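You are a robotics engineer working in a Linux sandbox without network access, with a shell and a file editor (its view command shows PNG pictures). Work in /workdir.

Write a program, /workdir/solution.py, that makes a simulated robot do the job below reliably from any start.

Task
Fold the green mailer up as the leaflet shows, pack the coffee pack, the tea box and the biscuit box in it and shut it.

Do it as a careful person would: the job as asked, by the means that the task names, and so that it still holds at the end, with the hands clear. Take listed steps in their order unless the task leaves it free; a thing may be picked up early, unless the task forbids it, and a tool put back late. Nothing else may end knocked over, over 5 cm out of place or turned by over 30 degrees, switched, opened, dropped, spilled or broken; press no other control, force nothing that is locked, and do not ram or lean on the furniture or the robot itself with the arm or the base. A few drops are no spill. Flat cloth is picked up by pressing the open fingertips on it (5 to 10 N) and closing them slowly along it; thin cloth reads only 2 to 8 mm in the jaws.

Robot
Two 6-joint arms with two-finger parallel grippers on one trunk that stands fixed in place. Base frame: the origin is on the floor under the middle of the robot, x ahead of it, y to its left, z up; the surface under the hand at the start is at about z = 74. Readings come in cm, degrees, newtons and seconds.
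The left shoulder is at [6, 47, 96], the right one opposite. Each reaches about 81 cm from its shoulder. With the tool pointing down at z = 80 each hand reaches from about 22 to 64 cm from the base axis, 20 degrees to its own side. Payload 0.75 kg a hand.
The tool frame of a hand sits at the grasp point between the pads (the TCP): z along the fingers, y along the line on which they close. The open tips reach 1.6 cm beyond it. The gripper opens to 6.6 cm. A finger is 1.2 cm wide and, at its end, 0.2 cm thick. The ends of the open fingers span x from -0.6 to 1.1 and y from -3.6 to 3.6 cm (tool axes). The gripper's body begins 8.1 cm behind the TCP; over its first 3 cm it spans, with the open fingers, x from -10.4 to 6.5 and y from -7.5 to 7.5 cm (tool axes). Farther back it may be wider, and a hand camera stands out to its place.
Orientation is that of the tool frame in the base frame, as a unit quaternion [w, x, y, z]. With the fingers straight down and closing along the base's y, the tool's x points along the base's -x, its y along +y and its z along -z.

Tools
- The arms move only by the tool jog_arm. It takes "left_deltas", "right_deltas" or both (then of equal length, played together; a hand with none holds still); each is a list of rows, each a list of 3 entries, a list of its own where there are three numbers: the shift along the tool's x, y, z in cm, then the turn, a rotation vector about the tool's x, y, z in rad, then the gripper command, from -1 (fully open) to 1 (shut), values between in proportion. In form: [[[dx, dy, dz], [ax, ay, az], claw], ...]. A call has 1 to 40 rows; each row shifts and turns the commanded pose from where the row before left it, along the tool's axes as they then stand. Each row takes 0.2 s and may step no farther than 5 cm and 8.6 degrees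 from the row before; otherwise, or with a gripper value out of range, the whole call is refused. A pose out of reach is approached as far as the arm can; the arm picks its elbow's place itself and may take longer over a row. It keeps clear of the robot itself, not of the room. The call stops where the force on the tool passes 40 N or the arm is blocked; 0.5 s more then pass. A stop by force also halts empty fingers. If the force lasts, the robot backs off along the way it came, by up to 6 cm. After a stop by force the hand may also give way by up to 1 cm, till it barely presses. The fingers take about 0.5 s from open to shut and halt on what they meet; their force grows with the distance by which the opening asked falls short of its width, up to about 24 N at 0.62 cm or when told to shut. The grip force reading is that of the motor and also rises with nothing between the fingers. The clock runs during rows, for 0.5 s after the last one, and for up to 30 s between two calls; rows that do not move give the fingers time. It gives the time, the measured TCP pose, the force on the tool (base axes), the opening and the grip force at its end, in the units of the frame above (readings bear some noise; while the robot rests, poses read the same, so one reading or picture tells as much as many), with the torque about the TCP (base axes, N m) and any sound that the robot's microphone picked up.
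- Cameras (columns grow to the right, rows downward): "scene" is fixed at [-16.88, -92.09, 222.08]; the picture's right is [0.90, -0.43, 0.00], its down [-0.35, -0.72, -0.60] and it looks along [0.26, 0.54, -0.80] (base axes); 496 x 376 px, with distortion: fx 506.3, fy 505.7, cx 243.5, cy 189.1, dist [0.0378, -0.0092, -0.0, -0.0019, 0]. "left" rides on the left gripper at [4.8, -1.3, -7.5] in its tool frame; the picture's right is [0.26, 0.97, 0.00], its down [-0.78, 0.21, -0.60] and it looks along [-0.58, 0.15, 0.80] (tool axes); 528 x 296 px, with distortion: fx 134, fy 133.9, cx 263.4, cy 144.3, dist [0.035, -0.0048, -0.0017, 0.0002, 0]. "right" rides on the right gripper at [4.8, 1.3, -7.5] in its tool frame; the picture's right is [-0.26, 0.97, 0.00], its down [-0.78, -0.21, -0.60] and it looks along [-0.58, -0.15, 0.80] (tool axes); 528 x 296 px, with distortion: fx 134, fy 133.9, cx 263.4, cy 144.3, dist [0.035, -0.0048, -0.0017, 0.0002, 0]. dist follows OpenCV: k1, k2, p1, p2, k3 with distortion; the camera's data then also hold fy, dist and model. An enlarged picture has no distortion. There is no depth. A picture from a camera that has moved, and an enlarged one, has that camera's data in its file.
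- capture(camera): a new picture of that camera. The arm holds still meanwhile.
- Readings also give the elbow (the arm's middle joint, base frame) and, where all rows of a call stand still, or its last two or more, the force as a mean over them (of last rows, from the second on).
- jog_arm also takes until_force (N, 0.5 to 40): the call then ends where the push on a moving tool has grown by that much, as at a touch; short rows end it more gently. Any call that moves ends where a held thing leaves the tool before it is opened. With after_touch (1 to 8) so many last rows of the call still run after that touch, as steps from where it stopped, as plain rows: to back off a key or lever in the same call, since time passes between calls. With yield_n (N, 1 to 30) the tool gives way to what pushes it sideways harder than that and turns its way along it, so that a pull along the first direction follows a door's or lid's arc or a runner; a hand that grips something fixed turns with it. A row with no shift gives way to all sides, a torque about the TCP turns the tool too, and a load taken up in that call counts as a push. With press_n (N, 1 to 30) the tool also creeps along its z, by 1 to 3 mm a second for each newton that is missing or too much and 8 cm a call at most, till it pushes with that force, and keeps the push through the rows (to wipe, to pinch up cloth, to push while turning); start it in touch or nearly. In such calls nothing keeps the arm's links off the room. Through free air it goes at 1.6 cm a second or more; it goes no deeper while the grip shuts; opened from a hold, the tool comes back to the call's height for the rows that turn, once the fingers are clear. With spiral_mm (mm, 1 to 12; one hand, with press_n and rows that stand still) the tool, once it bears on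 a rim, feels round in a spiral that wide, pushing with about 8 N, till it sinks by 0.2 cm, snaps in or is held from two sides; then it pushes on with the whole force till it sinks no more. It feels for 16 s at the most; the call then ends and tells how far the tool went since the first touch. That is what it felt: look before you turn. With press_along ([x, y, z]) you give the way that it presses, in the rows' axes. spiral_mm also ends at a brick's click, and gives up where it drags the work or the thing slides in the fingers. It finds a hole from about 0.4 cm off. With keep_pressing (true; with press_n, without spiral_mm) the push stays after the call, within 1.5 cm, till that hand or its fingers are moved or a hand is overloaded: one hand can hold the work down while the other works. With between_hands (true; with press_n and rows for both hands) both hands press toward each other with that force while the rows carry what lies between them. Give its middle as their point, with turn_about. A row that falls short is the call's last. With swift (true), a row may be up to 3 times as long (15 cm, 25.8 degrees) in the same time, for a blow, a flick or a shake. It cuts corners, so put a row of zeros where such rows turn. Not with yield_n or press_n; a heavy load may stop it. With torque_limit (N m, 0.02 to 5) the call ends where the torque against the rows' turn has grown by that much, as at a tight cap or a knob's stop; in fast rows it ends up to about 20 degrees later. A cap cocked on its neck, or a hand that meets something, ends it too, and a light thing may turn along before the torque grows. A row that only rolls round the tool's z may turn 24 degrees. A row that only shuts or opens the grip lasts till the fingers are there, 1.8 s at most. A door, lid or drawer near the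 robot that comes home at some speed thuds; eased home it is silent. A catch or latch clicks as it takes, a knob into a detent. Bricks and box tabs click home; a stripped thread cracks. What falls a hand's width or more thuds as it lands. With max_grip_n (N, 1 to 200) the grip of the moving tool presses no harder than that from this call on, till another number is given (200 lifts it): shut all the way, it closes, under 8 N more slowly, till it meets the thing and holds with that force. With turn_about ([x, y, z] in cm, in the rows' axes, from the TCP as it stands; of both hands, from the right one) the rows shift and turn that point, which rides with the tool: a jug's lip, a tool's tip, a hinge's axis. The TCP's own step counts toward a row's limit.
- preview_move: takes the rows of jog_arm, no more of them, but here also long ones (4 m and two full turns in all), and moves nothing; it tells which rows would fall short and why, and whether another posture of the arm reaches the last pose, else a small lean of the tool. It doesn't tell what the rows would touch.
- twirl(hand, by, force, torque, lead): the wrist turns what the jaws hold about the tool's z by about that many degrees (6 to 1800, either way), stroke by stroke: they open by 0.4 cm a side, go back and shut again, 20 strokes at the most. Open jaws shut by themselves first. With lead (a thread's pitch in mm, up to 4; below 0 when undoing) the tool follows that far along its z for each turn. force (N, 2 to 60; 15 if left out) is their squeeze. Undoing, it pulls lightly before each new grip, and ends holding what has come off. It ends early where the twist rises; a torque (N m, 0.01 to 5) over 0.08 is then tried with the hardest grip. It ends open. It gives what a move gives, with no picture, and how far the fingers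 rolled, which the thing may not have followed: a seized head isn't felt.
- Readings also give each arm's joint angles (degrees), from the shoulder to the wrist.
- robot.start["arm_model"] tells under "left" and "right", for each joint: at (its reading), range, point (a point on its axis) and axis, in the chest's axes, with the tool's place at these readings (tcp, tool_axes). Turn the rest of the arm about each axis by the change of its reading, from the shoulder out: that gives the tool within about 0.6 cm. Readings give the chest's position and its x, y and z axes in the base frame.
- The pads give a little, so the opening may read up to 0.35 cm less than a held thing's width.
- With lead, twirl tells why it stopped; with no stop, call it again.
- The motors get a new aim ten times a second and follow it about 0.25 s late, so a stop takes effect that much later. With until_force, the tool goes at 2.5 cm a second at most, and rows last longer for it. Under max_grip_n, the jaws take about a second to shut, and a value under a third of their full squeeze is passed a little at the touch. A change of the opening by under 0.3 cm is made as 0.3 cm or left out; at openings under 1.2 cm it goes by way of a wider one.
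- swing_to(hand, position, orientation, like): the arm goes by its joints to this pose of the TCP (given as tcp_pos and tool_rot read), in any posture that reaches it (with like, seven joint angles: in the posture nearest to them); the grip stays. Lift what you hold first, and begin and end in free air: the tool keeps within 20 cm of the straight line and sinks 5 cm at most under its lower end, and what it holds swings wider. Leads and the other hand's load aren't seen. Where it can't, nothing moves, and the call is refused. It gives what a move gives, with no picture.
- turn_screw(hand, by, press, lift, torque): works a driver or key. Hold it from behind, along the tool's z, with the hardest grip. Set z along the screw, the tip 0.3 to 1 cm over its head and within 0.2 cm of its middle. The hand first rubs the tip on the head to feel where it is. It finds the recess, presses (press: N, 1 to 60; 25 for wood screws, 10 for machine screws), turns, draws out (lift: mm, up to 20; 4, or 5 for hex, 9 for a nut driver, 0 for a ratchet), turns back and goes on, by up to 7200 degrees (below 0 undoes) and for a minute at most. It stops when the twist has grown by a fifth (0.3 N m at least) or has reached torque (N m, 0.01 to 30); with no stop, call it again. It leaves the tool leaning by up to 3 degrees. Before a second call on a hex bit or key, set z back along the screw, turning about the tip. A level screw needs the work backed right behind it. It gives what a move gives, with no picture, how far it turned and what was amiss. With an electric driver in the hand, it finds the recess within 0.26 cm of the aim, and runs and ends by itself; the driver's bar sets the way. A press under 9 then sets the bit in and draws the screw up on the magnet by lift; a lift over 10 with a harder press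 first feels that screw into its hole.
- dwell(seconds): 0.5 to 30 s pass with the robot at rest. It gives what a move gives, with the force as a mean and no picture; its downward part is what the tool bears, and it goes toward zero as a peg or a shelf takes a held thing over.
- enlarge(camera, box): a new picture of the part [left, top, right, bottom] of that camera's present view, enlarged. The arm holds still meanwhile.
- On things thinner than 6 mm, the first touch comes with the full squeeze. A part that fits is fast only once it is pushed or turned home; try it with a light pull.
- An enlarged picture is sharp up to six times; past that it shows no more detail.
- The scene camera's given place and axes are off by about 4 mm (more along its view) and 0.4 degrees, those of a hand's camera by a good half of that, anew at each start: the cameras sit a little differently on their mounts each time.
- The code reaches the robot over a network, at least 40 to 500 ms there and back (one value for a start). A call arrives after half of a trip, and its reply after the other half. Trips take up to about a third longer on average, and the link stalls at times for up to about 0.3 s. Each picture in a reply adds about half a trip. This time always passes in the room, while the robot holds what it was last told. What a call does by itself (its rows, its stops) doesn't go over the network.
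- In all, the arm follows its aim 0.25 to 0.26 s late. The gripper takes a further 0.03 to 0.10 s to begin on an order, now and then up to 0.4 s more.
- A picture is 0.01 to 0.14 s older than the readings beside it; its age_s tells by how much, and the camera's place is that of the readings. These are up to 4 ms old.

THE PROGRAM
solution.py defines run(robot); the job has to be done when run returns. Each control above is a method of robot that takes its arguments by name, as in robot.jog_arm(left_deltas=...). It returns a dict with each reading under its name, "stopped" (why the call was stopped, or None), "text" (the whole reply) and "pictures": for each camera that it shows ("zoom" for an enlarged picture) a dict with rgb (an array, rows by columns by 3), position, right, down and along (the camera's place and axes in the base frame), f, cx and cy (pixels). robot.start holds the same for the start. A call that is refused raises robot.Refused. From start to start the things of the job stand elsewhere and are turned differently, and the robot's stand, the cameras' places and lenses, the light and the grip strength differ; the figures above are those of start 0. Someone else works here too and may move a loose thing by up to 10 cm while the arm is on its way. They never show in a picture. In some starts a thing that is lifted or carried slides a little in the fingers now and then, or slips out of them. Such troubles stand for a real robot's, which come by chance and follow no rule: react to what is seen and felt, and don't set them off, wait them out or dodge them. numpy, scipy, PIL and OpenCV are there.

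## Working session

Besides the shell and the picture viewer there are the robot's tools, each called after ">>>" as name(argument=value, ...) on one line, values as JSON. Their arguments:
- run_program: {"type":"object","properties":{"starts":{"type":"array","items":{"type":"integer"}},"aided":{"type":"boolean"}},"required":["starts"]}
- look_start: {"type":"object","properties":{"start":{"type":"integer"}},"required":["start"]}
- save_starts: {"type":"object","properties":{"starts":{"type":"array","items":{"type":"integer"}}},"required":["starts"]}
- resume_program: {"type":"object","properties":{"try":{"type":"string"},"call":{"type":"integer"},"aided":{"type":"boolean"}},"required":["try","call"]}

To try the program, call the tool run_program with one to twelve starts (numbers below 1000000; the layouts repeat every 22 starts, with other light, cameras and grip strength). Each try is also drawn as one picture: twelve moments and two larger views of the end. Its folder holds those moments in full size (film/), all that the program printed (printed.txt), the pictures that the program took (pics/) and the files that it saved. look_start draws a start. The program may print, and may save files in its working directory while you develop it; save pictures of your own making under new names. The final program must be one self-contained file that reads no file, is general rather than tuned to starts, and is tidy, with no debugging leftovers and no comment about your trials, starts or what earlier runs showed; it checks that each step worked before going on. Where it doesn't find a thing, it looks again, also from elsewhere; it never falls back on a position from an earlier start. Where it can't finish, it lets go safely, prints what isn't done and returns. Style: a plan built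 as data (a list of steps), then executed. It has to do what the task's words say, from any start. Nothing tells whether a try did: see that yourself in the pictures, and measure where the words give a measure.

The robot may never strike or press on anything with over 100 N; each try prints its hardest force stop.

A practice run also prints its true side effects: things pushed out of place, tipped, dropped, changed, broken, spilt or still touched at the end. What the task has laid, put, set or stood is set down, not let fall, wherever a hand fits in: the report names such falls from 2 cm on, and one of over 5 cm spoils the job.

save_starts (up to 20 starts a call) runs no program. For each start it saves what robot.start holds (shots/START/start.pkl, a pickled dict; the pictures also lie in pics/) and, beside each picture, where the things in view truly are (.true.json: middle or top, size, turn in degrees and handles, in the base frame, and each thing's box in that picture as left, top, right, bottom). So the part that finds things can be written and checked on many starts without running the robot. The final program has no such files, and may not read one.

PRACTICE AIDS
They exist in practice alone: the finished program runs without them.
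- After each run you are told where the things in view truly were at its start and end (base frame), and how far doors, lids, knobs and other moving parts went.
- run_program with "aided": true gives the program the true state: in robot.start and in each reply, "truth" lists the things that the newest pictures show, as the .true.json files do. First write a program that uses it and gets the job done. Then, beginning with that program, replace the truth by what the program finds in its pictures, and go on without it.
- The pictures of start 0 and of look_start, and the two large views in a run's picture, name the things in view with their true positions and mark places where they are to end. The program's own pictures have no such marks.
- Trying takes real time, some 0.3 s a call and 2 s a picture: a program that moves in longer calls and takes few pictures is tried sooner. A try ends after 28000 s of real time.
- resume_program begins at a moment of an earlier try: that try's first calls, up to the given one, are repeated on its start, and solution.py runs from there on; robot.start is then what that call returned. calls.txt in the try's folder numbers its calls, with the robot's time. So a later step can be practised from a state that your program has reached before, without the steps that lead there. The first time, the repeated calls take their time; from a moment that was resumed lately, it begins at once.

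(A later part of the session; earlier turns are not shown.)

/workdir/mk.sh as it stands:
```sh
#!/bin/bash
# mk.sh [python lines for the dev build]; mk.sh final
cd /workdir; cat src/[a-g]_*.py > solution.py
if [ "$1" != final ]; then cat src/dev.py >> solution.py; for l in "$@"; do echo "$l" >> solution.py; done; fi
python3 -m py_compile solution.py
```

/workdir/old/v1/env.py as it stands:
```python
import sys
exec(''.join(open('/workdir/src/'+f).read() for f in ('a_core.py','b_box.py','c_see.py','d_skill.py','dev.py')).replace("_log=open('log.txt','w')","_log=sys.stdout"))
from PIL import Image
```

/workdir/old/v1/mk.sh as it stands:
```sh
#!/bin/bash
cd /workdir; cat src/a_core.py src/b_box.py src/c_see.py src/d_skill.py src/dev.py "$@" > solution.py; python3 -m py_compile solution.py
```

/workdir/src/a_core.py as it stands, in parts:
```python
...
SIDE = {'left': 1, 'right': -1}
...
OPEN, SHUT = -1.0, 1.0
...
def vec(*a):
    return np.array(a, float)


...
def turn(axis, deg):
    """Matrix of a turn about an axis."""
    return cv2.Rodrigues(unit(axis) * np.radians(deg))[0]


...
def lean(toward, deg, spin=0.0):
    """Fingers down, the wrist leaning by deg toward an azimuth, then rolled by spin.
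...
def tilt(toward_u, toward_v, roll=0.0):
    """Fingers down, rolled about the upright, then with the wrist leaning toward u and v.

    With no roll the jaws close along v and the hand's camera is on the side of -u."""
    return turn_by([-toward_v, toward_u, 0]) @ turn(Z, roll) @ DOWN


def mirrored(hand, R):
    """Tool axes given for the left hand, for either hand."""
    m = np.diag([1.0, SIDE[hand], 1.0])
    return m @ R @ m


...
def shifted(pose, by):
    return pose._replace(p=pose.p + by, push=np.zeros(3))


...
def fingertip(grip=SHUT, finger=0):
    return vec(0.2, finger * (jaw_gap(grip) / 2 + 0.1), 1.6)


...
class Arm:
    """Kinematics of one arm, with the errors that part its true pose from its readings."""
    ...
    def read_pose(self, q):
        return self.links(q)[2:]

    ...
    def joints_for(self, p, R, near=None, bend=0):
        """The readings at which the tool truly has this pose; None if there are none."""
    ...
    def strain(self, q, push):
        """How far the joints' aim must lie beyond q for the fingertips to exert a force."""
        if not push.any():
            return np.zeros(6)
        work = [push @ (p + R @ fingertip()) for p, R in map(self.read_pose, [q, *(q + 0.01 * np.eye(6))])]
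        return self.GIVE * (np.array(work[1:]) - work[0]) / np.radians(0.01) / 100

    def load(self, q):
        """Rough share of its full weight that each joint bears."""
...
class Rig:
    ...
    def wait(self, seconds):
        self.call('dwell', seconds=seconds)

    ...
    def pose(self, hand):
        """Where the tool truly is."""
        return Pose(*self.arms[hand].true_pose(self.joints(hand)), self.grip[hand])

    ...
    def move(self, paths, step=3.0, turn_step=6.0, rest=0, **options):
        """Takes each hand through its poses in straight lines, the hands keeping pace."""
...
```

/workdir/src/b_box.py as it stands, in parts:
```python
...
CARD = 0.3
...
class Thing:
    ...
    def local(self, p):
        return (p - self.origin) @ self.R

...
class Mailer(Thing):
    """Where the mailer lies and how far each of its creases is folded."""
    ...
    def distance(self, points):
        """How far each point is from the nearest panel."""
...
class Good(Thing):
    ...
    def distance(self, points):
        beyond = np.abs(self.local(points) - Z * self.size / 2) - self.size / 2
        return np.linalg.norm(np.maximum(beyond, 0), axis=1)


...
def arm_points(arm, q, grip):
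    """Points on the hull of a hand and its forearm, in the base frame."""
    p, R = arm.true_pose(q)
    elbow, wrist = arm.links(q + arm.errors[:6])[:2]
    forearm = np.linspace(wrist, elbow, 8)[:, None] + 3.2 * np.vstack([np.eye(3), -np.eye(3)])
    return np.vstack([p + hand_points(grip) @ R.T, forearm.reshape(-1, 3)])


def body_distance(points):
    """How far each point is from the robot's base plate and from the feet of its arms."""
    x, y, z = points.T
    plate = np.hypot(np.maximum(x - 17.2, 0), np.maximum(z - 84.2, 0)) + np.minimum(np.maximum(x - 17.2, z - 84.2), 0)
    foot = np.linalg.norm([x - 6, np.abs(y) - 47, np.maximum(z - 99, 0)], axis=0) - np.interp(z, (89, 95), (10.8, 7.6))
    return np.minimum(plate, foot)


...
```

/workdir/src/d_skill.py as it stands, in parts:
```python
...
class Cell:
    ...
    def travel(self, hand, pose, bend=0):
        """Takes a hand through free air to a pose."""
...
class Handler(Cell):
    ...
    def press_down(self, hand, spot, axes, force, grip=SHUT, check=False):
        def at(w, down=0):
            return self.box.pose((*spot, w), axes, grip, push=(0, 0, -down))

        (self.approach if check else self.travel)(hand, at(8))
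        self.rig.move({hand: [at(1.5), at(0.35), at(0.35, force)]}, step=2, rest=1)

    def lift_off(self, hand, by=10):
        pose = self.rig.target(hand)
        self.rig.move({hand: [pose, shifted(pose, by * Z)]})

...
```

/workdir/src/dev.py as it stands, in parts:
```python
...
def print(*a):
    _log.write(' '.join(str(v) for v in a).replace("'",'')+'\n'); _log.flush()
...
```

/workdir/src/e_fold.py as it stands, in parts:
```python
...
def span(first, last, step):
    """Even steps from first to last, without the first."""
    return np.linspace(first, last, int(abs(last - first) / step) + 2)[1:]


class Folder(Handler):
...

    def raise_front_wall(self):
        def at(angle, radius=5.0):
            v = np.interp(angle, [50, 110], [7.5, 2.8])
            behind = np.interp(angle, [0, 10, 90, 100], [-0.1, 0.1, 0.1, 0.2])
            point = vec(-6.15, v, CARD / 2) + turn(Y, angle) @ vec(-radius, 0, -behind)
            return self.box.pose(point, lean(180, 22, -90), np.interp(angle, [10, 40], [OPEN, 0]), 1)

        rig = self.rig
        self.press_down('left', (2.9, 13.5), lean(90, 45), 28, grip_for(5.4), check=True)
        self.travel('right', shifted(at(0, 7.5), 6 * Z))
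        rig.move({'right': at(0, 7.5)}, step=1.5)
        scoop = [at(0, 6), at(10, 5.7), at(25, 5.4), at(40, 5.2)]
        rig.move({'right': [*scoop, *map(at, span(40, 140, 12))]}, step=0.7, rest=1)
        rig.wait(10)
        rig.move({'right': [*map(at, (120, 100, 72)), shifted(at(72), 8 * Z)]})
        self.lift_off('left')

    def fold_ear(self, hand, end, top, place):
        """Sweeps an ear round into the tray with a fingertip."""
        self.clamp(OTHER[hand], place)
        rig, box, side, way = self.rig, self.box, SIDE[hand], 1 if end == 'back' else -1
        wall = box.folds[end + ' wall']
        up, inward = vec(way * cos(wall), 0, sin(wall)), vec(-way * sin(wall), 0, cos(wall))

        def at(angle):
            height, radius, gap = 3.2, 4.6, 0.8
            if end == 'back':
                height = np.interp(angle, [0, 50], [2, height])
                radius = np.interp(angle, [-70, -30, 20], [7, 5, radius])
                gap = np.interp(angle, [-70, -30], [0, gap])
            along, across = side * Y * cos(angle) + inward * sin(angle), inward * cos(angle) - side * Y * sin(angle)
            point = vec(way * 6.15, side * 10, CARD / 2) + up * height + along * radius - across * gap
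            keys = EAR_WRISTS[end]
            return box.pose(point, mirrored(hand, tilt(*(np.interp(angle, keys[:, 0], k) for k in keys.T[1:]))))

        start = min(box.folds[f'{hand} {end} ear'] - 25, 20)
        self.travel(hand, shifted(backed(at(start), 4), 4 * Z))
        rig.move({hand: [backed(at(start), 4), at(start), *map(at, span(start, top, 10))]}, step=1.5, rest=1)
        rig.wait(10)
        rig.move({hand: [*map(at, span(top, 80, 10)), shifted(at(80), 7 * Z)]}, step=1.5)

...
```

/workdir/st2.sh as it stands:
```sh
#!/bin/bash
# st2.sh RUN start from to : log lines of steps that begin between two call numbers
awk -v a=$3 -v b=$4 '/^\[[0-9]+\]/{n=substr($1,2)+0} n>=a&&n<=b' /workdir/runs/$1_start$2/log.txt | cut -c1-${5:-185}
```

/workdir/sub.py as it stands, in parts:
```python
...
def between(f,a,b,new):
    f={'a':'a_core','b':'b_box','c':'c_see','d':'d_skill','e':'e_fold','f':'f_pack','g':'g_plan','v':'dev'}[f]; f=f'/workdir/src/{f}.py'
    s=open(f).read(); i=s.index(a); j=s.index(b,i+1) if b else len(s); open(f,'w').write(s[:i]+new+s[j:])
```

```bash
cd /workdir && cat sub.py && cat > /tmp/e.py <<'E'
from sub import *
between('e',"    def raise_front_wall(self):","    def fold_ear(",'''    def raise_front_wall(self):
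        """Scoops the front wall up near the hand that holds the blank, then bends it by its middle.

        The fingertip drags toward that hand meanwhile, so that the blank is not turned about it."""
        def at(angle, v, radius=5.0):
            behind = np.interp(angle, [0, 10, 90, 100], [-0.1, 0.1, 0.1, 0.2])
            point = vec(-6.15, v, CARD / 2) + turn(Y, angle) @ vec(-radius, 0, -behind)
            return self.box.pose(point, lean(180, 22, -90), np.interp(angle, [10, 40], [OPEN, 0]), 1)

        rig = self.rig
        self.press_down('left', (2.4, 13.5), lean(90, 45), 26, -0.3, check=True)
        self.travel('right', shifted(at(0, 7.5, 7.5), 6 * Z))
        rig.move({'right': at(0, 7.5, 7.5)}, step=1.5)
        scoop = [at(0, 7.5, 6), at(10, 7.5, 5.7), at(25, 7.5, 5.4), at(40, 7.5, 5.2), at(55, 7.5), at(70, 7)]
        rig.move({'right': [*scoop, at(50, 6), at(30, 5, 5.3), at(30, 2, 5.3)]}, step=0.7)
        rig.move({'right': [at(a, np.interp(a, [55, 100], [2, 3.8])) for a in span(30, 140, 12)]}, step=0.7, rest=1)
        rig.wait(10)
        rig.move({'right': [*(at(angle, 3) for angle in (120, 100, 72)), shifted(at(72, 3), 8 * Z)]})
        self.lift_off('left')

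''')
E
python3 /tmp/e.py; sed -n '/def raise_front_wall/,/def fold_ear/p' src/e_fold.py | tail -5; ./mk.sh "TRIES=4"; python3 dry.py 5 2>&1 | cut -c1-170 | grep -i -A1 'front wall\|push'; ls runs/083_start30/pics | sed -n '/^63[0-9]\|^64\|^65[0-3]/p' | grep png | tr '\n' ' '
```

```text
def sub(f,a,b,n=1):
    f={'a':'a_core','b':'b_box','c':'c_see','d':'d_skill','e':'e_fold','f':'f_pack','g':'g_plan','v':'dev'}[f]; f=f'/workdir/src/{f}.py'
    s=open(f).read(); assert a in s,(f,a); open(f,'w').write(s.replace(a,b) if n==0 else s.replace(a,b,n))
def between(f,a,b,new):
    f={'a':'a_core','b':'b_box','c':'c_see','d':'d_skill','e':'e_fold','f':'f_pack','g':'g_plan','v':'dev'}[f]; f=f'/workdir/src/{f}.py'
    s=open(f).read(); i=s.index(a); j=s.index(b,i+1) if b else len(s); open(f,'w').write(s[:i]+new+s[j:])
        rig.wait(10)
        rig.move({'right': [*(at(angle, 3) for angle in (120, 100, 72)), shifted(at(72, 3), 8 * Z)]})
        self.lift_off('left')

    def fold_ear(self, hand, end, top, place):
bend the front wall              14 clamp 0.0 jump 9.2 q5 38.2 lim 15.9 room 2.0 other 12.3 body 1.2
raise the back wall              27 clamp 0.0 jump 11.7 q5 20.4 lim 9.8 room 2.1 other 10.3 body 1.7
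push the blank outward           9 clamp 0.0 jump 10.0 q5 35.1 lim 28.5 room 2.5 other 27.4 body 2.2
raise the front wall             13 clamp 0.0 jump 10.0 q5 41.5 lim 9.8 room 3.0 other 3.0 body 4.2
fold the right back ear in       14 clamp 0.0 jump 9.1 q5 19.6 lim 9.8 room 1.9 other 11.8 body 8.7
--
push the coffee pack to its wall 6 clamp 0.0 jump 7.1 q5 50.6 lim 10.6 room 3.1 other 33.8 body 12.8
pack the tea box                 14 clamp 0.0 jump 12.1 q5 36.3 lim 9.4 room 3.2 other 31.1 body 8.2
push the tea box to its wall     6 clamp 0.0 jump 6.5 q5 47.4 lim 14.2 room 3.1 other 29.1 body 13.5
pack the biscuit box             15 clamp 0.0 jump 10.6 q5 39.1 lim 12.7 room 3.1 other 32.0 body 8.3
639_left.png 641_left.png 643_right.png 646_right.png 647_zoom.png 649_left.png 651_right.png 
```

```bash
cd /workdir && cat > /tmp/q.py <<'E'
exec(open('env.py').read())
import glob,re
for r in ('081','082','083'):
  for d in sorted(glob.glob(f'runs/{r}_start*')):
    fs=sorted(glob.glob(d+'/look_*.pkl')); L=[load(f) for f in fs]
    for i,l in enumerate(L):
        if l['step']=='tuck the flap in':
            p=L[i-1]; T=p['truth'][1]; F=p['fit'][1]; T2=l['truth'][1]
            print(d[5:], fs[i][-7:-4], p['fit'][0].round(1), (p['fit'][0]-p['truth'][0]).round(2), *[f"{k[:6]} {F[k]:.0f}/{T[k]:.0f}" for k in('lid','flap','left wing','right wing')], '->', (l['truth'][0]-p['truth'][0]).round(1), f"{T2['lid']:.0f} {T2['flap']:.0f}")
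E
python3 /tmp/q.py
```

```text
081_start10 625 [37.2 -2.7 -4.2] [-0.08 -0.11  0.21] lid 38/39 flap 54/55 left w 89/87 right  83/87 -> [-0.4 -0.1 -1. ] 67 103
081_start11 668 [37.  -3.1 -4.6] [ 0.03  0.02 -0.75] lid 39/39 flap 55/58 left w 84/87 right  85/87 -> [-0.5  0.3 -3. ] 66 104
081_start12 637 [37.3 -3.1 -5.4] [-0.03 -0.05 -0.14] lid 39/39 flap 58/58 left w 87/87 right  84/87 -> [-0.5  0.3 -2. ] 65 104
081_start13 663 [36.9 -3.  -6.4] [-0.04  0.01 -0.72] lid 38/39 flap 54/55 left w 80/87 right  88/87 -> [-0.6  0.2 -1. ] 65 104
081_start14 616 [37.4 -3.1 -4.7] [-0.13 -0.06 -0.23] lid 39/40 flap 46/45 left w 87/87 right  84/87 -> [-0.2 -0.2  0. ] 71 102
081_start15 642 [37.4 -3.  -3.8] [-0.02 -0.08  0.  ] lid 40/40 flap 55/56 left w 88/87 right  89/87 -> [-0.6  0.2 -2. ] 65 104
081_start16 611 [37.3 -3.1 -6.1] [-0.13 -0.02 -0.58] lid 40/39 flap 55/57 left w 78/87 right  84/87 -> [-0.5  0.4 -2. ] 66 104
082_start17 630 [37.2 -3.1 -5.1] [-0.12 -0.06  0.47] lid 39/38 flap 57/56 left w 83/87 right  86/87 -> [-0.8  0.5 -2. ] 63 104
082_start19 612 [37.  -3.  -5.7] [-0.08 -0.03  0.3 ] lid 40/39 flap 54/56 left w 83/87 right  82/87 -> [-0.3  0.1 -1. ] 67 104
082_start22 663 [37.3 -2.9 -6.8] [0.   0.03 0.38] lid 37/37 flap 53/53 left w 85/86 right  86/86 -> [-0.6  0.3 -3. ] 64 104
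082_start23 607 [37.1 -3.2 -5.4] [-0.04 -0.07 -0.36] lid 39/39 flap 49/55 left w 87/87 right  81/87 -> [-0.2 -0.1 -1. ] 68 103
082_start27 650 [37.1 -3.  -5.2] [-0.16 -0.15  0.43] lid 38/37 flap 55/55 left w 80/86 right  85/87 -> [-0.7  0.2 -2. ] 63 104
082_start9 611 [37.6 -3.1 -4. ] [-0.04  0.05 -0.47] lid 38/38 flap 54/55 left w 82/87 right  85/87 -> [-0.3  0.  -1. ] 68 103
083_start18 617 [37.2 -3.1 -6.9] [-0.11 -0.02  0.06] lid 40/40 flap 50/50 left w 81/87 right  83/87 -> [-1.   0.3 -2. ] 63 104
083_start24 645 [37.3 -2.8 -3.1] [-0.12 -0.12 -0.35] lid 40/40 flap 55/55 left w 87/87 right  86/87 -> [-0.5  0.1 -2. ] 65 104
083_start25 665 [37.2 -3.  -6. ] [-0.09  0.03  0.17] lid 37/37 flap 52/53 left w 83/86 right  85/86 -> [-0.3 -0.1 -1. ] 67 103
083_start30 653 [37.4 -3.1 -4. ] [-0.07 -0.04 -0.25] lid 37/37 flap 52/52 left w 82/86 right  85/86 -> [-1.   0.8 -3. ] 50 65
083_start30 670 [36.3 -2.3 -6.9] [-0.24 -0.06 -0.14] lid 51/50 flap 64/65 left w 86/88 right  84/88 -> [-1.3  0.4 -3. ] 51 68
083_start30 690 [ 35.   -1.9 -10.4] [-0.21 -0.05 -0.63] lid 52/51 flap 66/68 left w 94/88 right  87/88 -> [-0.5  0.4 -2. ] 67 104
083_start31 635 [37.3 -2.9 -3.4] [-0.07 -0.11 -0.78] lid 38/39 flap 57/58 left w 81/87 right  88/87 -> [-0.6 -0.1 -2. ] 66 104
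083_start32 631 [37.  -3.2 -8.4] [-0.06 -0.18 -0.1 ] lid 39/39 flap 53/54 left w 82/87 right  81/87 -> [-0.5  0.1 -2. ] 66 103
083_start35 701 [37.3 -3.1 -6.4] [-0.11 -0.03  0.28] lid 38/38 flap 55/56 left w 87/87 right  83/87 -> [-0.7  0.4 -2. ] 63 104
083_start40 634 [37.2 -2.9 -3.5] [-0.08 -0.06  0.45] lid 39/38 flap 52/54 left w 85/87 right  84/87 -> [-0.5 -0.1 -1. ] 66 104
```

```bash
cd /workdir && for r in 080 081 082 083; do for d in runs/${r}_start*; do awk -v d=$d '/^\[/{p=($0~/push the blank/)} p&&/STOP|off|push the blank.*:/{print d,$0}' $d/log.txt | cut -c1-190; done; done; grep -h "force on the tool" runs/08[0-3]*/log.txt | cut -c1-120 | head -20
```

```text
runs/080_start6    off #200 l tip [-8.1  17.51  0.03] d [-1.2   1.2  -0.02] F [-6.  9. 10.] gap 0.0
runs/080_start6    off #200 r tip [ -8.45 -17.85   0.31] d [-1.54 -1.54  0.26] F [-2. -4.  3.] gap 0.0
runs/080_start6    STOP 201 stopped in row 4 (right hand): the force on the tool passed its limit at 55 N (t
runs/080_start6 push the blank outward: an arm was stopped: stopped in row 4 (right hand): the force on the tool passed its limit at 55 N (the readings are from after the stop); the commande
runs/080_start8    STOP 219 stopped in row 9 (right hand): the force on the tool passed its limit at 40 N (t
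runs/080_start8 push the blank outward: an arm was stopped: stopped in row 9 (right hand): the force on the tool passed its limit at 40 N (the readings are from after the stop); the commande
runs/082_start19    off #204 r tip [  5.26 -17.03   0.1 ] d [-0.85  0.61  0.03] F [-14.  -4.  12.] gap 0.0
runs/082_start9    STOP 186 stopped in row 6 (right hand): the force on the tool passed its limit at 40 N (t
runs/082_start9 push the blank outward: an arm was stopped: stopped in row 6 (right hand): the force on the tool passed its limit at 40 N (the readings are from after the stop); the commande
runs/083_start25    STOP 228 stopped in row 7 (right hand): the force on the tool passed its limit at 40 N (t
runs/083_start25 push the blank outward: an arm was stopped: stopped in row 7 (right hand): the force on the tool passed its limit at 40 N (the readings are from after the stop); the command
runs/083_start31    off #185 l tip [-7.78 17.26  3.98] d [-0.88  0.86  3.93] F [ 2. -1.  2.] gap 0.0
runs/083_start31    off #185 r tip [ -7.96 -17.26   4.87] d [-1.06 -0.86  4.82] F [1. 0. 3.] gap 0.0
runs/083_start31    off #186 l tip [-7.49 16.77  0.08] d [-12.17   1.55   0.02] F [-14.  20.  30.] gap 0.0
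runs/083_start31    off #186 r tip [ -7.27 -16.88   0.1 ] d [-16.65   0.41   0.06] F [-4. -8.  9.] gap 0.0
runs/083_start31    off #187 l tip [-19.42  20.19   0.99] d [-11.52   2.79  -7.01] F [ 4. -4. -5.] gap 0.0
runs/083_start31    off #187 r tip [-23.99 -13.98   1.49] d [-16.3    3.26  -6.5 ] F [ 2.  4. -5.] gap 0.0
   STOP 201 stopped in row 4 (right hand): the force on the tool passed its limit at 55 N (t
push the blank outward: an arm was stopped: stopped in row 4 (right hand): the force on the tool passed its limit at 55 
   STOP 219 stopped in row 9 (right hand): the force on the tool passed its limit at 40 N (t
push the blank outward: an arm was stopped: stopped in row 9 (right hand): the force on the tool passed its limit at 40 
   STOP 118 stopped in row 5 (left hand): the force on the tool passed its limit at 48 N (th
set the coffee pack aside: an arm was stopped: stopped in row 5 (left hand): the force on the tool passed its limit at 4
   STOP 186 stopped in row 6 (right hand): the force on the tool passed its limit at 40 N (t
push the blank outward: an arm was stopped: stopped in row 6 (right hand): the force on the tool passed its limit at 40 
   STOP 228 stopped in row 7 (right hand): the force on the tool passed its limit at 40 N (t
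push the blank outward: an arm was stopped: stopped in row 7 (right hand): the force on the tool passed its limit at 40 
```

```bash
cd /workdir && cat > /tmp/q.py <<'E'
exec(open('env.py').read())
arm=Arm('left')
F={'lid':3,'left back ear':-35,'right back ear':-35,'front wall':18,'left wing':5}
res=[]
for v,tu,tv,roll in product((7,8.5),(-10,-20,-30),(10,20,30,40),range(-180,180,30)):
    A=tilt(tu,tv,roll); ok=[]
    for x,y in ((30,2),(43.5,2),(30,-4),(44,-4)):
        b=Mailer((x,y,0),{**F,'back wall':92})
        for pt in ((5.8,v,1.5),(3,v,1.5),(2,v+4,9)):
            P=b.pose(pt,A); q=arm.joints_for(P.p,P.R)
            if q is None: ok.append((-9,-9,-9,-9,-9)); continue
            pts=arm_points(arm,q,1); far=np.linalg.norm(pts-b.point(*pt),axis=1)>4.5
            ok.append((np.minimum(q-arm.LOW,arm.HIGH-q).min(),abs(q[4]),b.distance(pts[far]).min(),body_distance(pts).min(),2*b.local(pts)[:,1].min()))
    m=np.min(ok,0); res.append((min(m[0]/5,m[1]/8,m[2],m[3],m[4]/2),v,tu,tv,roll,m))
for r in sorted(res,key=lambda r:-r[0])[:12]: sys.stdout.write(f'{r[0]:.1f} {r[1:5]} {r[5].round(1)}\n')
E
sed -i '1i import sys' /tmp/q.py; python3 /tmp/q.py
```

```text
0.8 (8.5, -10, 40, 90) [11.  18.2  0.8  6.4 17. ]
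0.6 (7, -10, 20, 90) [14.9 16.2  0.6  6.5  8.1]
0.6 (7, -30, 40, 0) [20.9 11.2  0.6  4.7 13.8]
0.6 (8.5, -30, 40, 0) [22.1 12.8  0.6  4.7 16.8]
0.6 (8.5, -10, 30, 90) [18.8 11.3  0.6  6.4 14.7]
0.5 (8.5, -20, 40, 30) [ 9.8 12.3  0.5  5.8 16.9]
0.5 (8.5, -10, 10, 90) [12.9 27.4  0.5  6.5  7.6]
0.4 (8.5, -10, 20, -90) [16.6 15.5  0.4  6.5  1.9]
0.4 (7, -10, 10, 0) [ 9.6 29.5  0.4  7.7  2.5]
0.4 (8.5, -10, 10, 0) [12.3 27.9  0.4  7.7  5.5]
0.4 (7, -10, 30, -90) [17.1 11.7  0.4  6.5  3.7]
0.4 (7, -10, 20, 0) [14.5 16.7  0.4  7.7  6.4]
```

```bash
cd /workdir && cat > /tmp/q.py <<'E'
import sys
exec(open('env.py').read())
arm=Arm('left')
F={'lid':3,'left back ear':-35,'right back ear':-35,'front wall':18,'left wing':5}
res=[]
for v,tu,tv,roll in product((8.5,),(-15,-20,-25,-30,-40),(20,25,30,35,40,50),range(-180,180,15)):
    A=tilt(tu,tv,roll); ok=[]
    for x,y in ((30,0),(43.5,0),(30,-4),(44,-4),(44,4)):
        b=Mailer((x,y,0),{**F,'back wall':91})
        for pt in ((6,v,1.5),(3,v,1.5),(2,v+2,9)):
            P=b.pose(pt,A); q=arm.joints_for(P.p,P.R)
            if q is None: ok.append((-9,-9,-9,-9,-9,-9)); continue
            pts=arm_points(arm,q,1); d=np.linalg.norm(pts-b.point(*pt),axis=1); D=b.distance(pts)
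            ok.append((np.minimum(q-arm.LOW,arm.HIGH-q).min(),abs(q[4]),D[d>7.5].min(),body_distance(pts).min(),2*b.local(pts)[:,1].min(),(6-b.local(pts[(d>1)&(d<7.5)])[:,0]).min()))
    m=np.min(ok,0); res.append((min(m[0]/5,m[1]/8,m[2],m[3],m[4]/2,m[5]+1.5),v,tu,tv,roll,m))
for r in sorted(res,key=lambda r:-r[0])[:12]: sys.stdout.write(f'{r[0]:.1f} {r[1:5]} {r[5].round(1)}\n')
E
python3 /tmp/q.py
```

```text
1.1 (8.5, -40, 35, -60) [21.8 13.3  1.1  1.5 10.7  0.2]
1.1 (8.5, -40, 35, -75) [21.8 13.3  1.1  1.6  8.4  0.5]
1.1 (8.5, -40, 35, 30) [21.7 13.5  1.1  1.5 15.9  0.1]
1.0 (8.5, -40, 30, -60) [22.1 11.1  1.   2.2  8.1  0.3]
0.9 (8.5, -40, 25, -60) [22.  11.   0.9  2.4  5.6  0.3]
0.9 (8.5, -40, 25, 45) [22.  11.1  0.9  2.4 11.8  0.1]
0.9 (8.5, -40, 40, 0) [21.  18.6  0.9  1.5 16.1  0.1]
0.9 (8.5, -40, 20, 15) [14.5 12.4  0.9  3.   8.8  0.4]
0.9 (8.5, -40, 30, -75) [22.1 11.1  0.9  2.1  6.   0.5]
0.8 (8.5, -40, 30, 45) [22.1 11.1  0.8  2.3 13.4  0. ]
0.8 (8.5, -40, 30, 15) [22.1 11.   0.8  2.2 12.7  0.4]
0.8 (8.5, -40, 30, 30) [22.1 11.   0.8  2.1 14.   0.2]
```

```bash
cd /workdir && ./st2.sh 083 25 215 245 260; grep -E '^(22[5-9]|230) ' runs/083_start25/calls.txt | cut -c1-330; ./st2.sh 082 9 175 200 260;  grep -E '^(18[4-7]) ' runs/082_start9/calls.txt | cut -c1-330
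```

```text
[222] push the blank outward  t=507
   STOP 228 stopped in row 7 (right hand): the force on the tool passed its limit at 40 N (t
push the blank outward: an arm was stopped: stopped in row 7 (right hand): the force on the tool passed its limit at 40 N (the readings are from after the stop); the commanded pose is now the measured one
   look #243 [34.  -1.2 -4.7]  err [0.   0.06 0.45] [0.98, 0.98, 0.99, 0.98, 0.98] 
[243] push the blank outward  t=541
   look #259 [43.5 -2.  -0.3]  err [-0.01  0.18  0.8 ] [0.98, 0.97, 0.98, 0.98, 0.98] 
225 517.5 s jog_arm
226 517.6 s capture
227 520.3 s jog_arm
228 522.4 s jog_arm
229 523.9 s jog_arm
230 526.2 s jog_arm
[180] push the blank outward  t=414
   STOP 186 stopped in row 6 (right hand): the force on the tool passed its limit at 40 N (t
push the blank outward: an arm was stopped: stopped in row 6 (right hand): the force on the tool passed its limit at 40 N (the readings are from after the stop); the commanded pose is now the measured one
   look #201 [33.  -0.3 -5.4]  err [0.04 0.12 0.08] [0.99, 0.99, 0.99, 0.98, 0.99] 
184 425.4 s capture
185 428.0 s jog_arm
186 429.9 s jog_arm
187 431.3 s jog_arm
```

```bash
cd /workdir && cat > /tmp/q.py <<'E'
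import sys,glob
exec(open('env.py').read())
for r in ('082','083'):
  for d in sorted(glob.glob(f'runs/{r}_start*')):
    for f in sorted(glob.glob(d+'/look_[12]*.pkl')):
        l=load(f)
        if l['step']=='raise the back wall':
            T=l['truth'][1]; F=l['fit'][1]
            sys.stdout.write(' '.join([d[5:],str(l['fit'][0].round(1)),*[f"{F[k]:.0f}/{T[k]:.0f}" for k in('back wall','lid','left back ear','right back ear','left wing','right wing','front wall')]])+'\n')
arm=Arm('left')
F={'lid':3,'left back ear':-35,'right back ear':-35,'front wall':18,'left wing':5}
res=[]
for v,tu,tv,roll in product((12,),(-5,-15,-25),(10,20,30,40),range(-180,180,15)):
    A=tilt(tu,tv,roll); ok=[]
    for x,y in ((30,0),(43.5,0),(30,-4),(44,-4),(44,4)):
        b=Mailer((x,y,0),{**F,'back wall':91})
        for pt in ((7.3,v,2),(4,v,2),(3,v+4,9)):
            P=b.pose(pt,A); q=arm.joints_for(P.p,P.R)
            if q is None: ok.append((-9,-9,-9,-9,-9,-9)); continue
            pts=arm_points(arm,q,1); d=np.linalg.norm(pts-b.point(*pt),axis=1); D=b.distance(pts)
            ok.append((np.minimum(q-arm.LOW,arm.HIGH-q).min(),abs(q[4]),D[d>7.5].min(),body_distance(pts).min(),2*b.local(pts)[:,1].min(),D[(d>4)&(d<7.5)].min()))
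    m=np.min(ok,0); res.append((min(m[0]/5,m[1]/8,m[2],m[3],m[4]/2,m[5]+1.5),v,tu,tv,roll,m))
for r in sorted(res,key=lambda r:-r[0])[:8]: sys.stdout.write(f'{r[0]:.1f} {r[1:5]} {r[5].round(1)}\n')
E
python3 /tmp/q.py
```

```text
082_start17 [32.2 -0.8  3.2] 99/99 0/0 -41/-42 -39/-42 0/1 27/27 10/13
082_start19 [31.2 -0.5 -2.5] 99/99 -0/0 -41/-42 -41/-42 0/0 24/25 15/14
082_start22 [31.2 -0.8 -2.6] 100/100 -0/-0 -43/-43 -42/-43 0/0 24/25 13/14
082_start23 [31.6 -2.3  0.4] 101/99 -2/0 -45/-43 -44/-43 0/0 19/21 12/14
082_start27 [30.7 -0.9 -4.7] 99/98 -1/-0 -40/-41 -42/-41 0/0 18/20 14/14
082_start31 [31.1 -0.6 -3. ] 99/100 1/-0 -46/-43 -37/-43 0/0 26/25 14/14
082_start9 [31.2 -0.6 -3. ] 100/162 -0/0 -42/-44 -43/-44 0/0 21/22 13/14
083_start18 [31.7 -3.   0.9] 99/99 0/0 -43/-42 -41/-42 0/0 23/24 8/14
083_start24 [30.9 -0.4 -0.9] 94/94 0/-0 -27/-29 -30/-31 0/0 25/27 12/14
083_start25 [32.1 -1.4 -1.9] 99/100 1/-0 -48/-44 -42/-44 0/0 23/24 16/14
083_start30 [31.5 -1.  -1. ] 95/95 1/-0 -29/-32 -32/-34 0/0 24/24 10/14
083_start31 [29.8  0.1 -7.9] 94/95 1/0 -30/-32 -30/-32 0/0 18/19 12/14
083_start32 [31.2 -1.9  0.9] 100/161 -1/-0 -43/-42 -43/-42 0/1 21/23 8/14
083_start35 [31.1 -0.4 -2.4] 98/99 1/0 -42/-43 -43/-43 0/0 23/24 15/14
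083_start40 [31.7 -2.9  0.6] 94/94 1/0 -24/-28 -27/-30 0/0 23/23 11/14
1.0 (12, -25, 40, -15) [23.8 17.1  1.   6.2 23.8  1.1]
1.0 (12, -25, 40, -75) [23.9 17.   1.   5.1 18.6  1.6]
1.0 (12, -5, 40, 15) [18.3 24.4  1.   9.2 23.9  1.2]
0.8 (12, -25, 40, -150) [23.9 17.1  0.9  0.8 22.   1.9]
0.8 (12, -15, 40, 0) [21.9 17.6  0.8  7.8 23.8  1.3]
0.8 (12, -15, 40, -90) [22.2 17.3  0.8  6.5 18.5  1.4]
0.7 (12, -5, 40, -15) [18.4 24.3  0.7  9.2 23.9  0.8]
0.7 (12, -5, 40, 120) [18.7 24.3  0.7  7.6 23.9  1.5]
```

```bash
cd /workdir && cat > /tmp/q.py <<'E'
import sys,glob
exec(open('env.py').read())
def comp(arm,q):
    f=lambda q:(lambda p,R:p+R@fingertip())(*arm.read_pose(q))
    return np.column_stack([f(q+arm.strain(q,e))-f(q) for e in np.eye(3)])
F={'lid':0,'left back ear':-40,'right back ear':-40,'front wall':14,'back wall':99,'right wing':24}
for tu,lv,spin in product((17,25,32),(0,12,25,40),(-90,)):
  o=f'{tu} {lv} {spin}: '
  for hand,x,y,yaw in (('right',30,0,-8),('right',31,-2,0),('left',31,-2,0),('right',43.5,-2,0)):
    arm=Arm(hand); b=Mailer((x,y,yaw),F); P=b.pose((-6.9,16.4*SIDE[hand],0.05),turn(Y,tu)@mirrored(hand,lean(90,lv,spin)))
    q=arm.joints_for(P.p,P.R)
    if q is None: o+=' none |'; continue
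    C=comp(arm,q); pts=arm_points(arm,q,1); d=np.linalg.norm(pts-b.point(-6.9,16.4*SIDE[hand],0),axis=1)
    o+=f' zz {C[2,2]:.3f} zx {C[2,0]:.3f} body {body_distance(pts).min():.1f} box {b.distance(pts[d>5]).min():.1f} q5 {q[4]:.0f} |'
  sys.stdout.write(o+'\n')
E
python3 /tmp/q.py
```

```text
17 0 -90:  zz 0.051 zx 0.022 body 0.2 box 0.4 q5 45 | zz 0.047 zx 0.024 body 3.5 box 0.4 q5 48 | zz 0.058 zx 0.024 body 3.5 box 0.9 q5 52 | zz 0.074 zx 0.037 body 16.0 box 0.4 q5 63 |
17 12 -90:  zz 0.051 zx 0.027 body -0.5 box 3.0 q5 34 | zz 0.047 zx 0.028 body 3.3 box 3.0 q5 39 | zz 0.058 zx 0.029 body 3.3 box 2.9 q5 41 | zz 0.074 zx 0.042 body 15.8 box 3.0 q5 54 |
17 25 -90:  zz 0.052 zx 0.027 body -1.1 box 2.5 q5 28 | zz 0.047 zx 0.029 body 2.9 box 2.5 q5 35 | zz 0.058 zx 0.031 body 2.9 box 2.5 q5 35 | zz 0.074 zx 0.044 body 15.4 box 2.5 q5 49 |
17 40 -90:  zz 0.055 zx 0.029 body -1.8 box 1.3 q5 -38 | zz 0.048 zx 0.028 body 2.4 box 1.3 q5 42 | zz 0.059 zx 0.031 body 2.4 box 1.3 q5 -40 | zz 0.073 zx 0.044 body 14.9 box 1.3 q5 49 |
25 0 -90:  zz 0.051 zx 0.019 body 1.5 box 0.3 q5 52 | zz 0.048 zx 0.020 body 5.0 box 0.3 q5 57 | zz 0.058 zx 0.021 body 5.0 box 0.7 q5 60 | zz 0.074 zx 0.033 body 17.5 box 0.3 q5 72 |
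25 12 -90:  zz 0.050 zx 0.024 body 0.9 box 2.0 q5 42 | zz 0.047 zx 0.024 body 4.6 box 2.0 q5 48 | zz 0.058 zx 0.026 body 4.6 box 2.3 q5 50 | zz 0.074 zx 0.037 body 17.1 box 2.0 q5 64 |
25 25 -90:  zz 0.051 zx 0.025 body 0.1 box 1.4 q5 37 | zz 0.046 zx 0.025 body 4.2 box 1.4 q5 44 | zz 0.057 zx 0.028 body 4.2 box 2.0 q5 44 | zz 0.074 zx 0.040 body 16.7 box 1.4 q5 58 |
25 40 -90:  zz 0.052 zx 0.027 body -0.9 box 0.9 q5 -43 | zz 0.047 zx 0.025 body 3.4 box 0.9 q5 47 | zz 0.058 zx 0.029 body 3.4 box 0.9 q5 46 | zz 0.073 zx 0.041 body 15.9 box 0.9 q5 57 |
32 0 -90:  zz 0.051 zx 0.017 body 2.8 box 0.8 q5 59 | zz 0.049 zx 0.017 body 6.3 box 0.8 q5 64 | zz 0.059 zx 0.018 body 6.3 box 0.8 q5 67 | zz 0.075 zx 0.029 body 18.8 box 0.8 q5 81 |
32 12 -90:  zz 0.050 zx 0.021 body 2.1 box 1.3 q5 50 | zz 0.048 zx 0.020 body 5.9 box 1.3 q5 56 | zz 0.058 zx 0.022 body 5.9 box 2.2 q5 58 | zz 0.074 zx 0.033 body 18.4 box 1.3 q5 73 |
32 25 -90:  zz 0.050 zx 0.023 body 1.2 box 0.7 q5 44 | zz 0.047 zx 0.022 body 5.3 box 0.7 q5 51 | zz 0.057 zx 0.026 body 5.3 box 1.6 q5 52 | zz 0.074 zx 0.037 body 17.8 box 0.7 q5 66 |
32 40 -90:  zz 0.051 zx 0.025 body 0.1 box 0.5 q5 -48 | zz 0.047 zx 0.023 body 4.3 box 0.5 q5 52 | zz 0.057 zx 0.027 body 4.3 box 0.5 q5 51 | zz 0.074 zx 0.039 body 16.8 box 0.5 q5 63 |
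```

```bash
cd /workdir && ./mk.sh "TRIES=4" "DEV.stop='fold the right back'"
```

```text
(no output)
```

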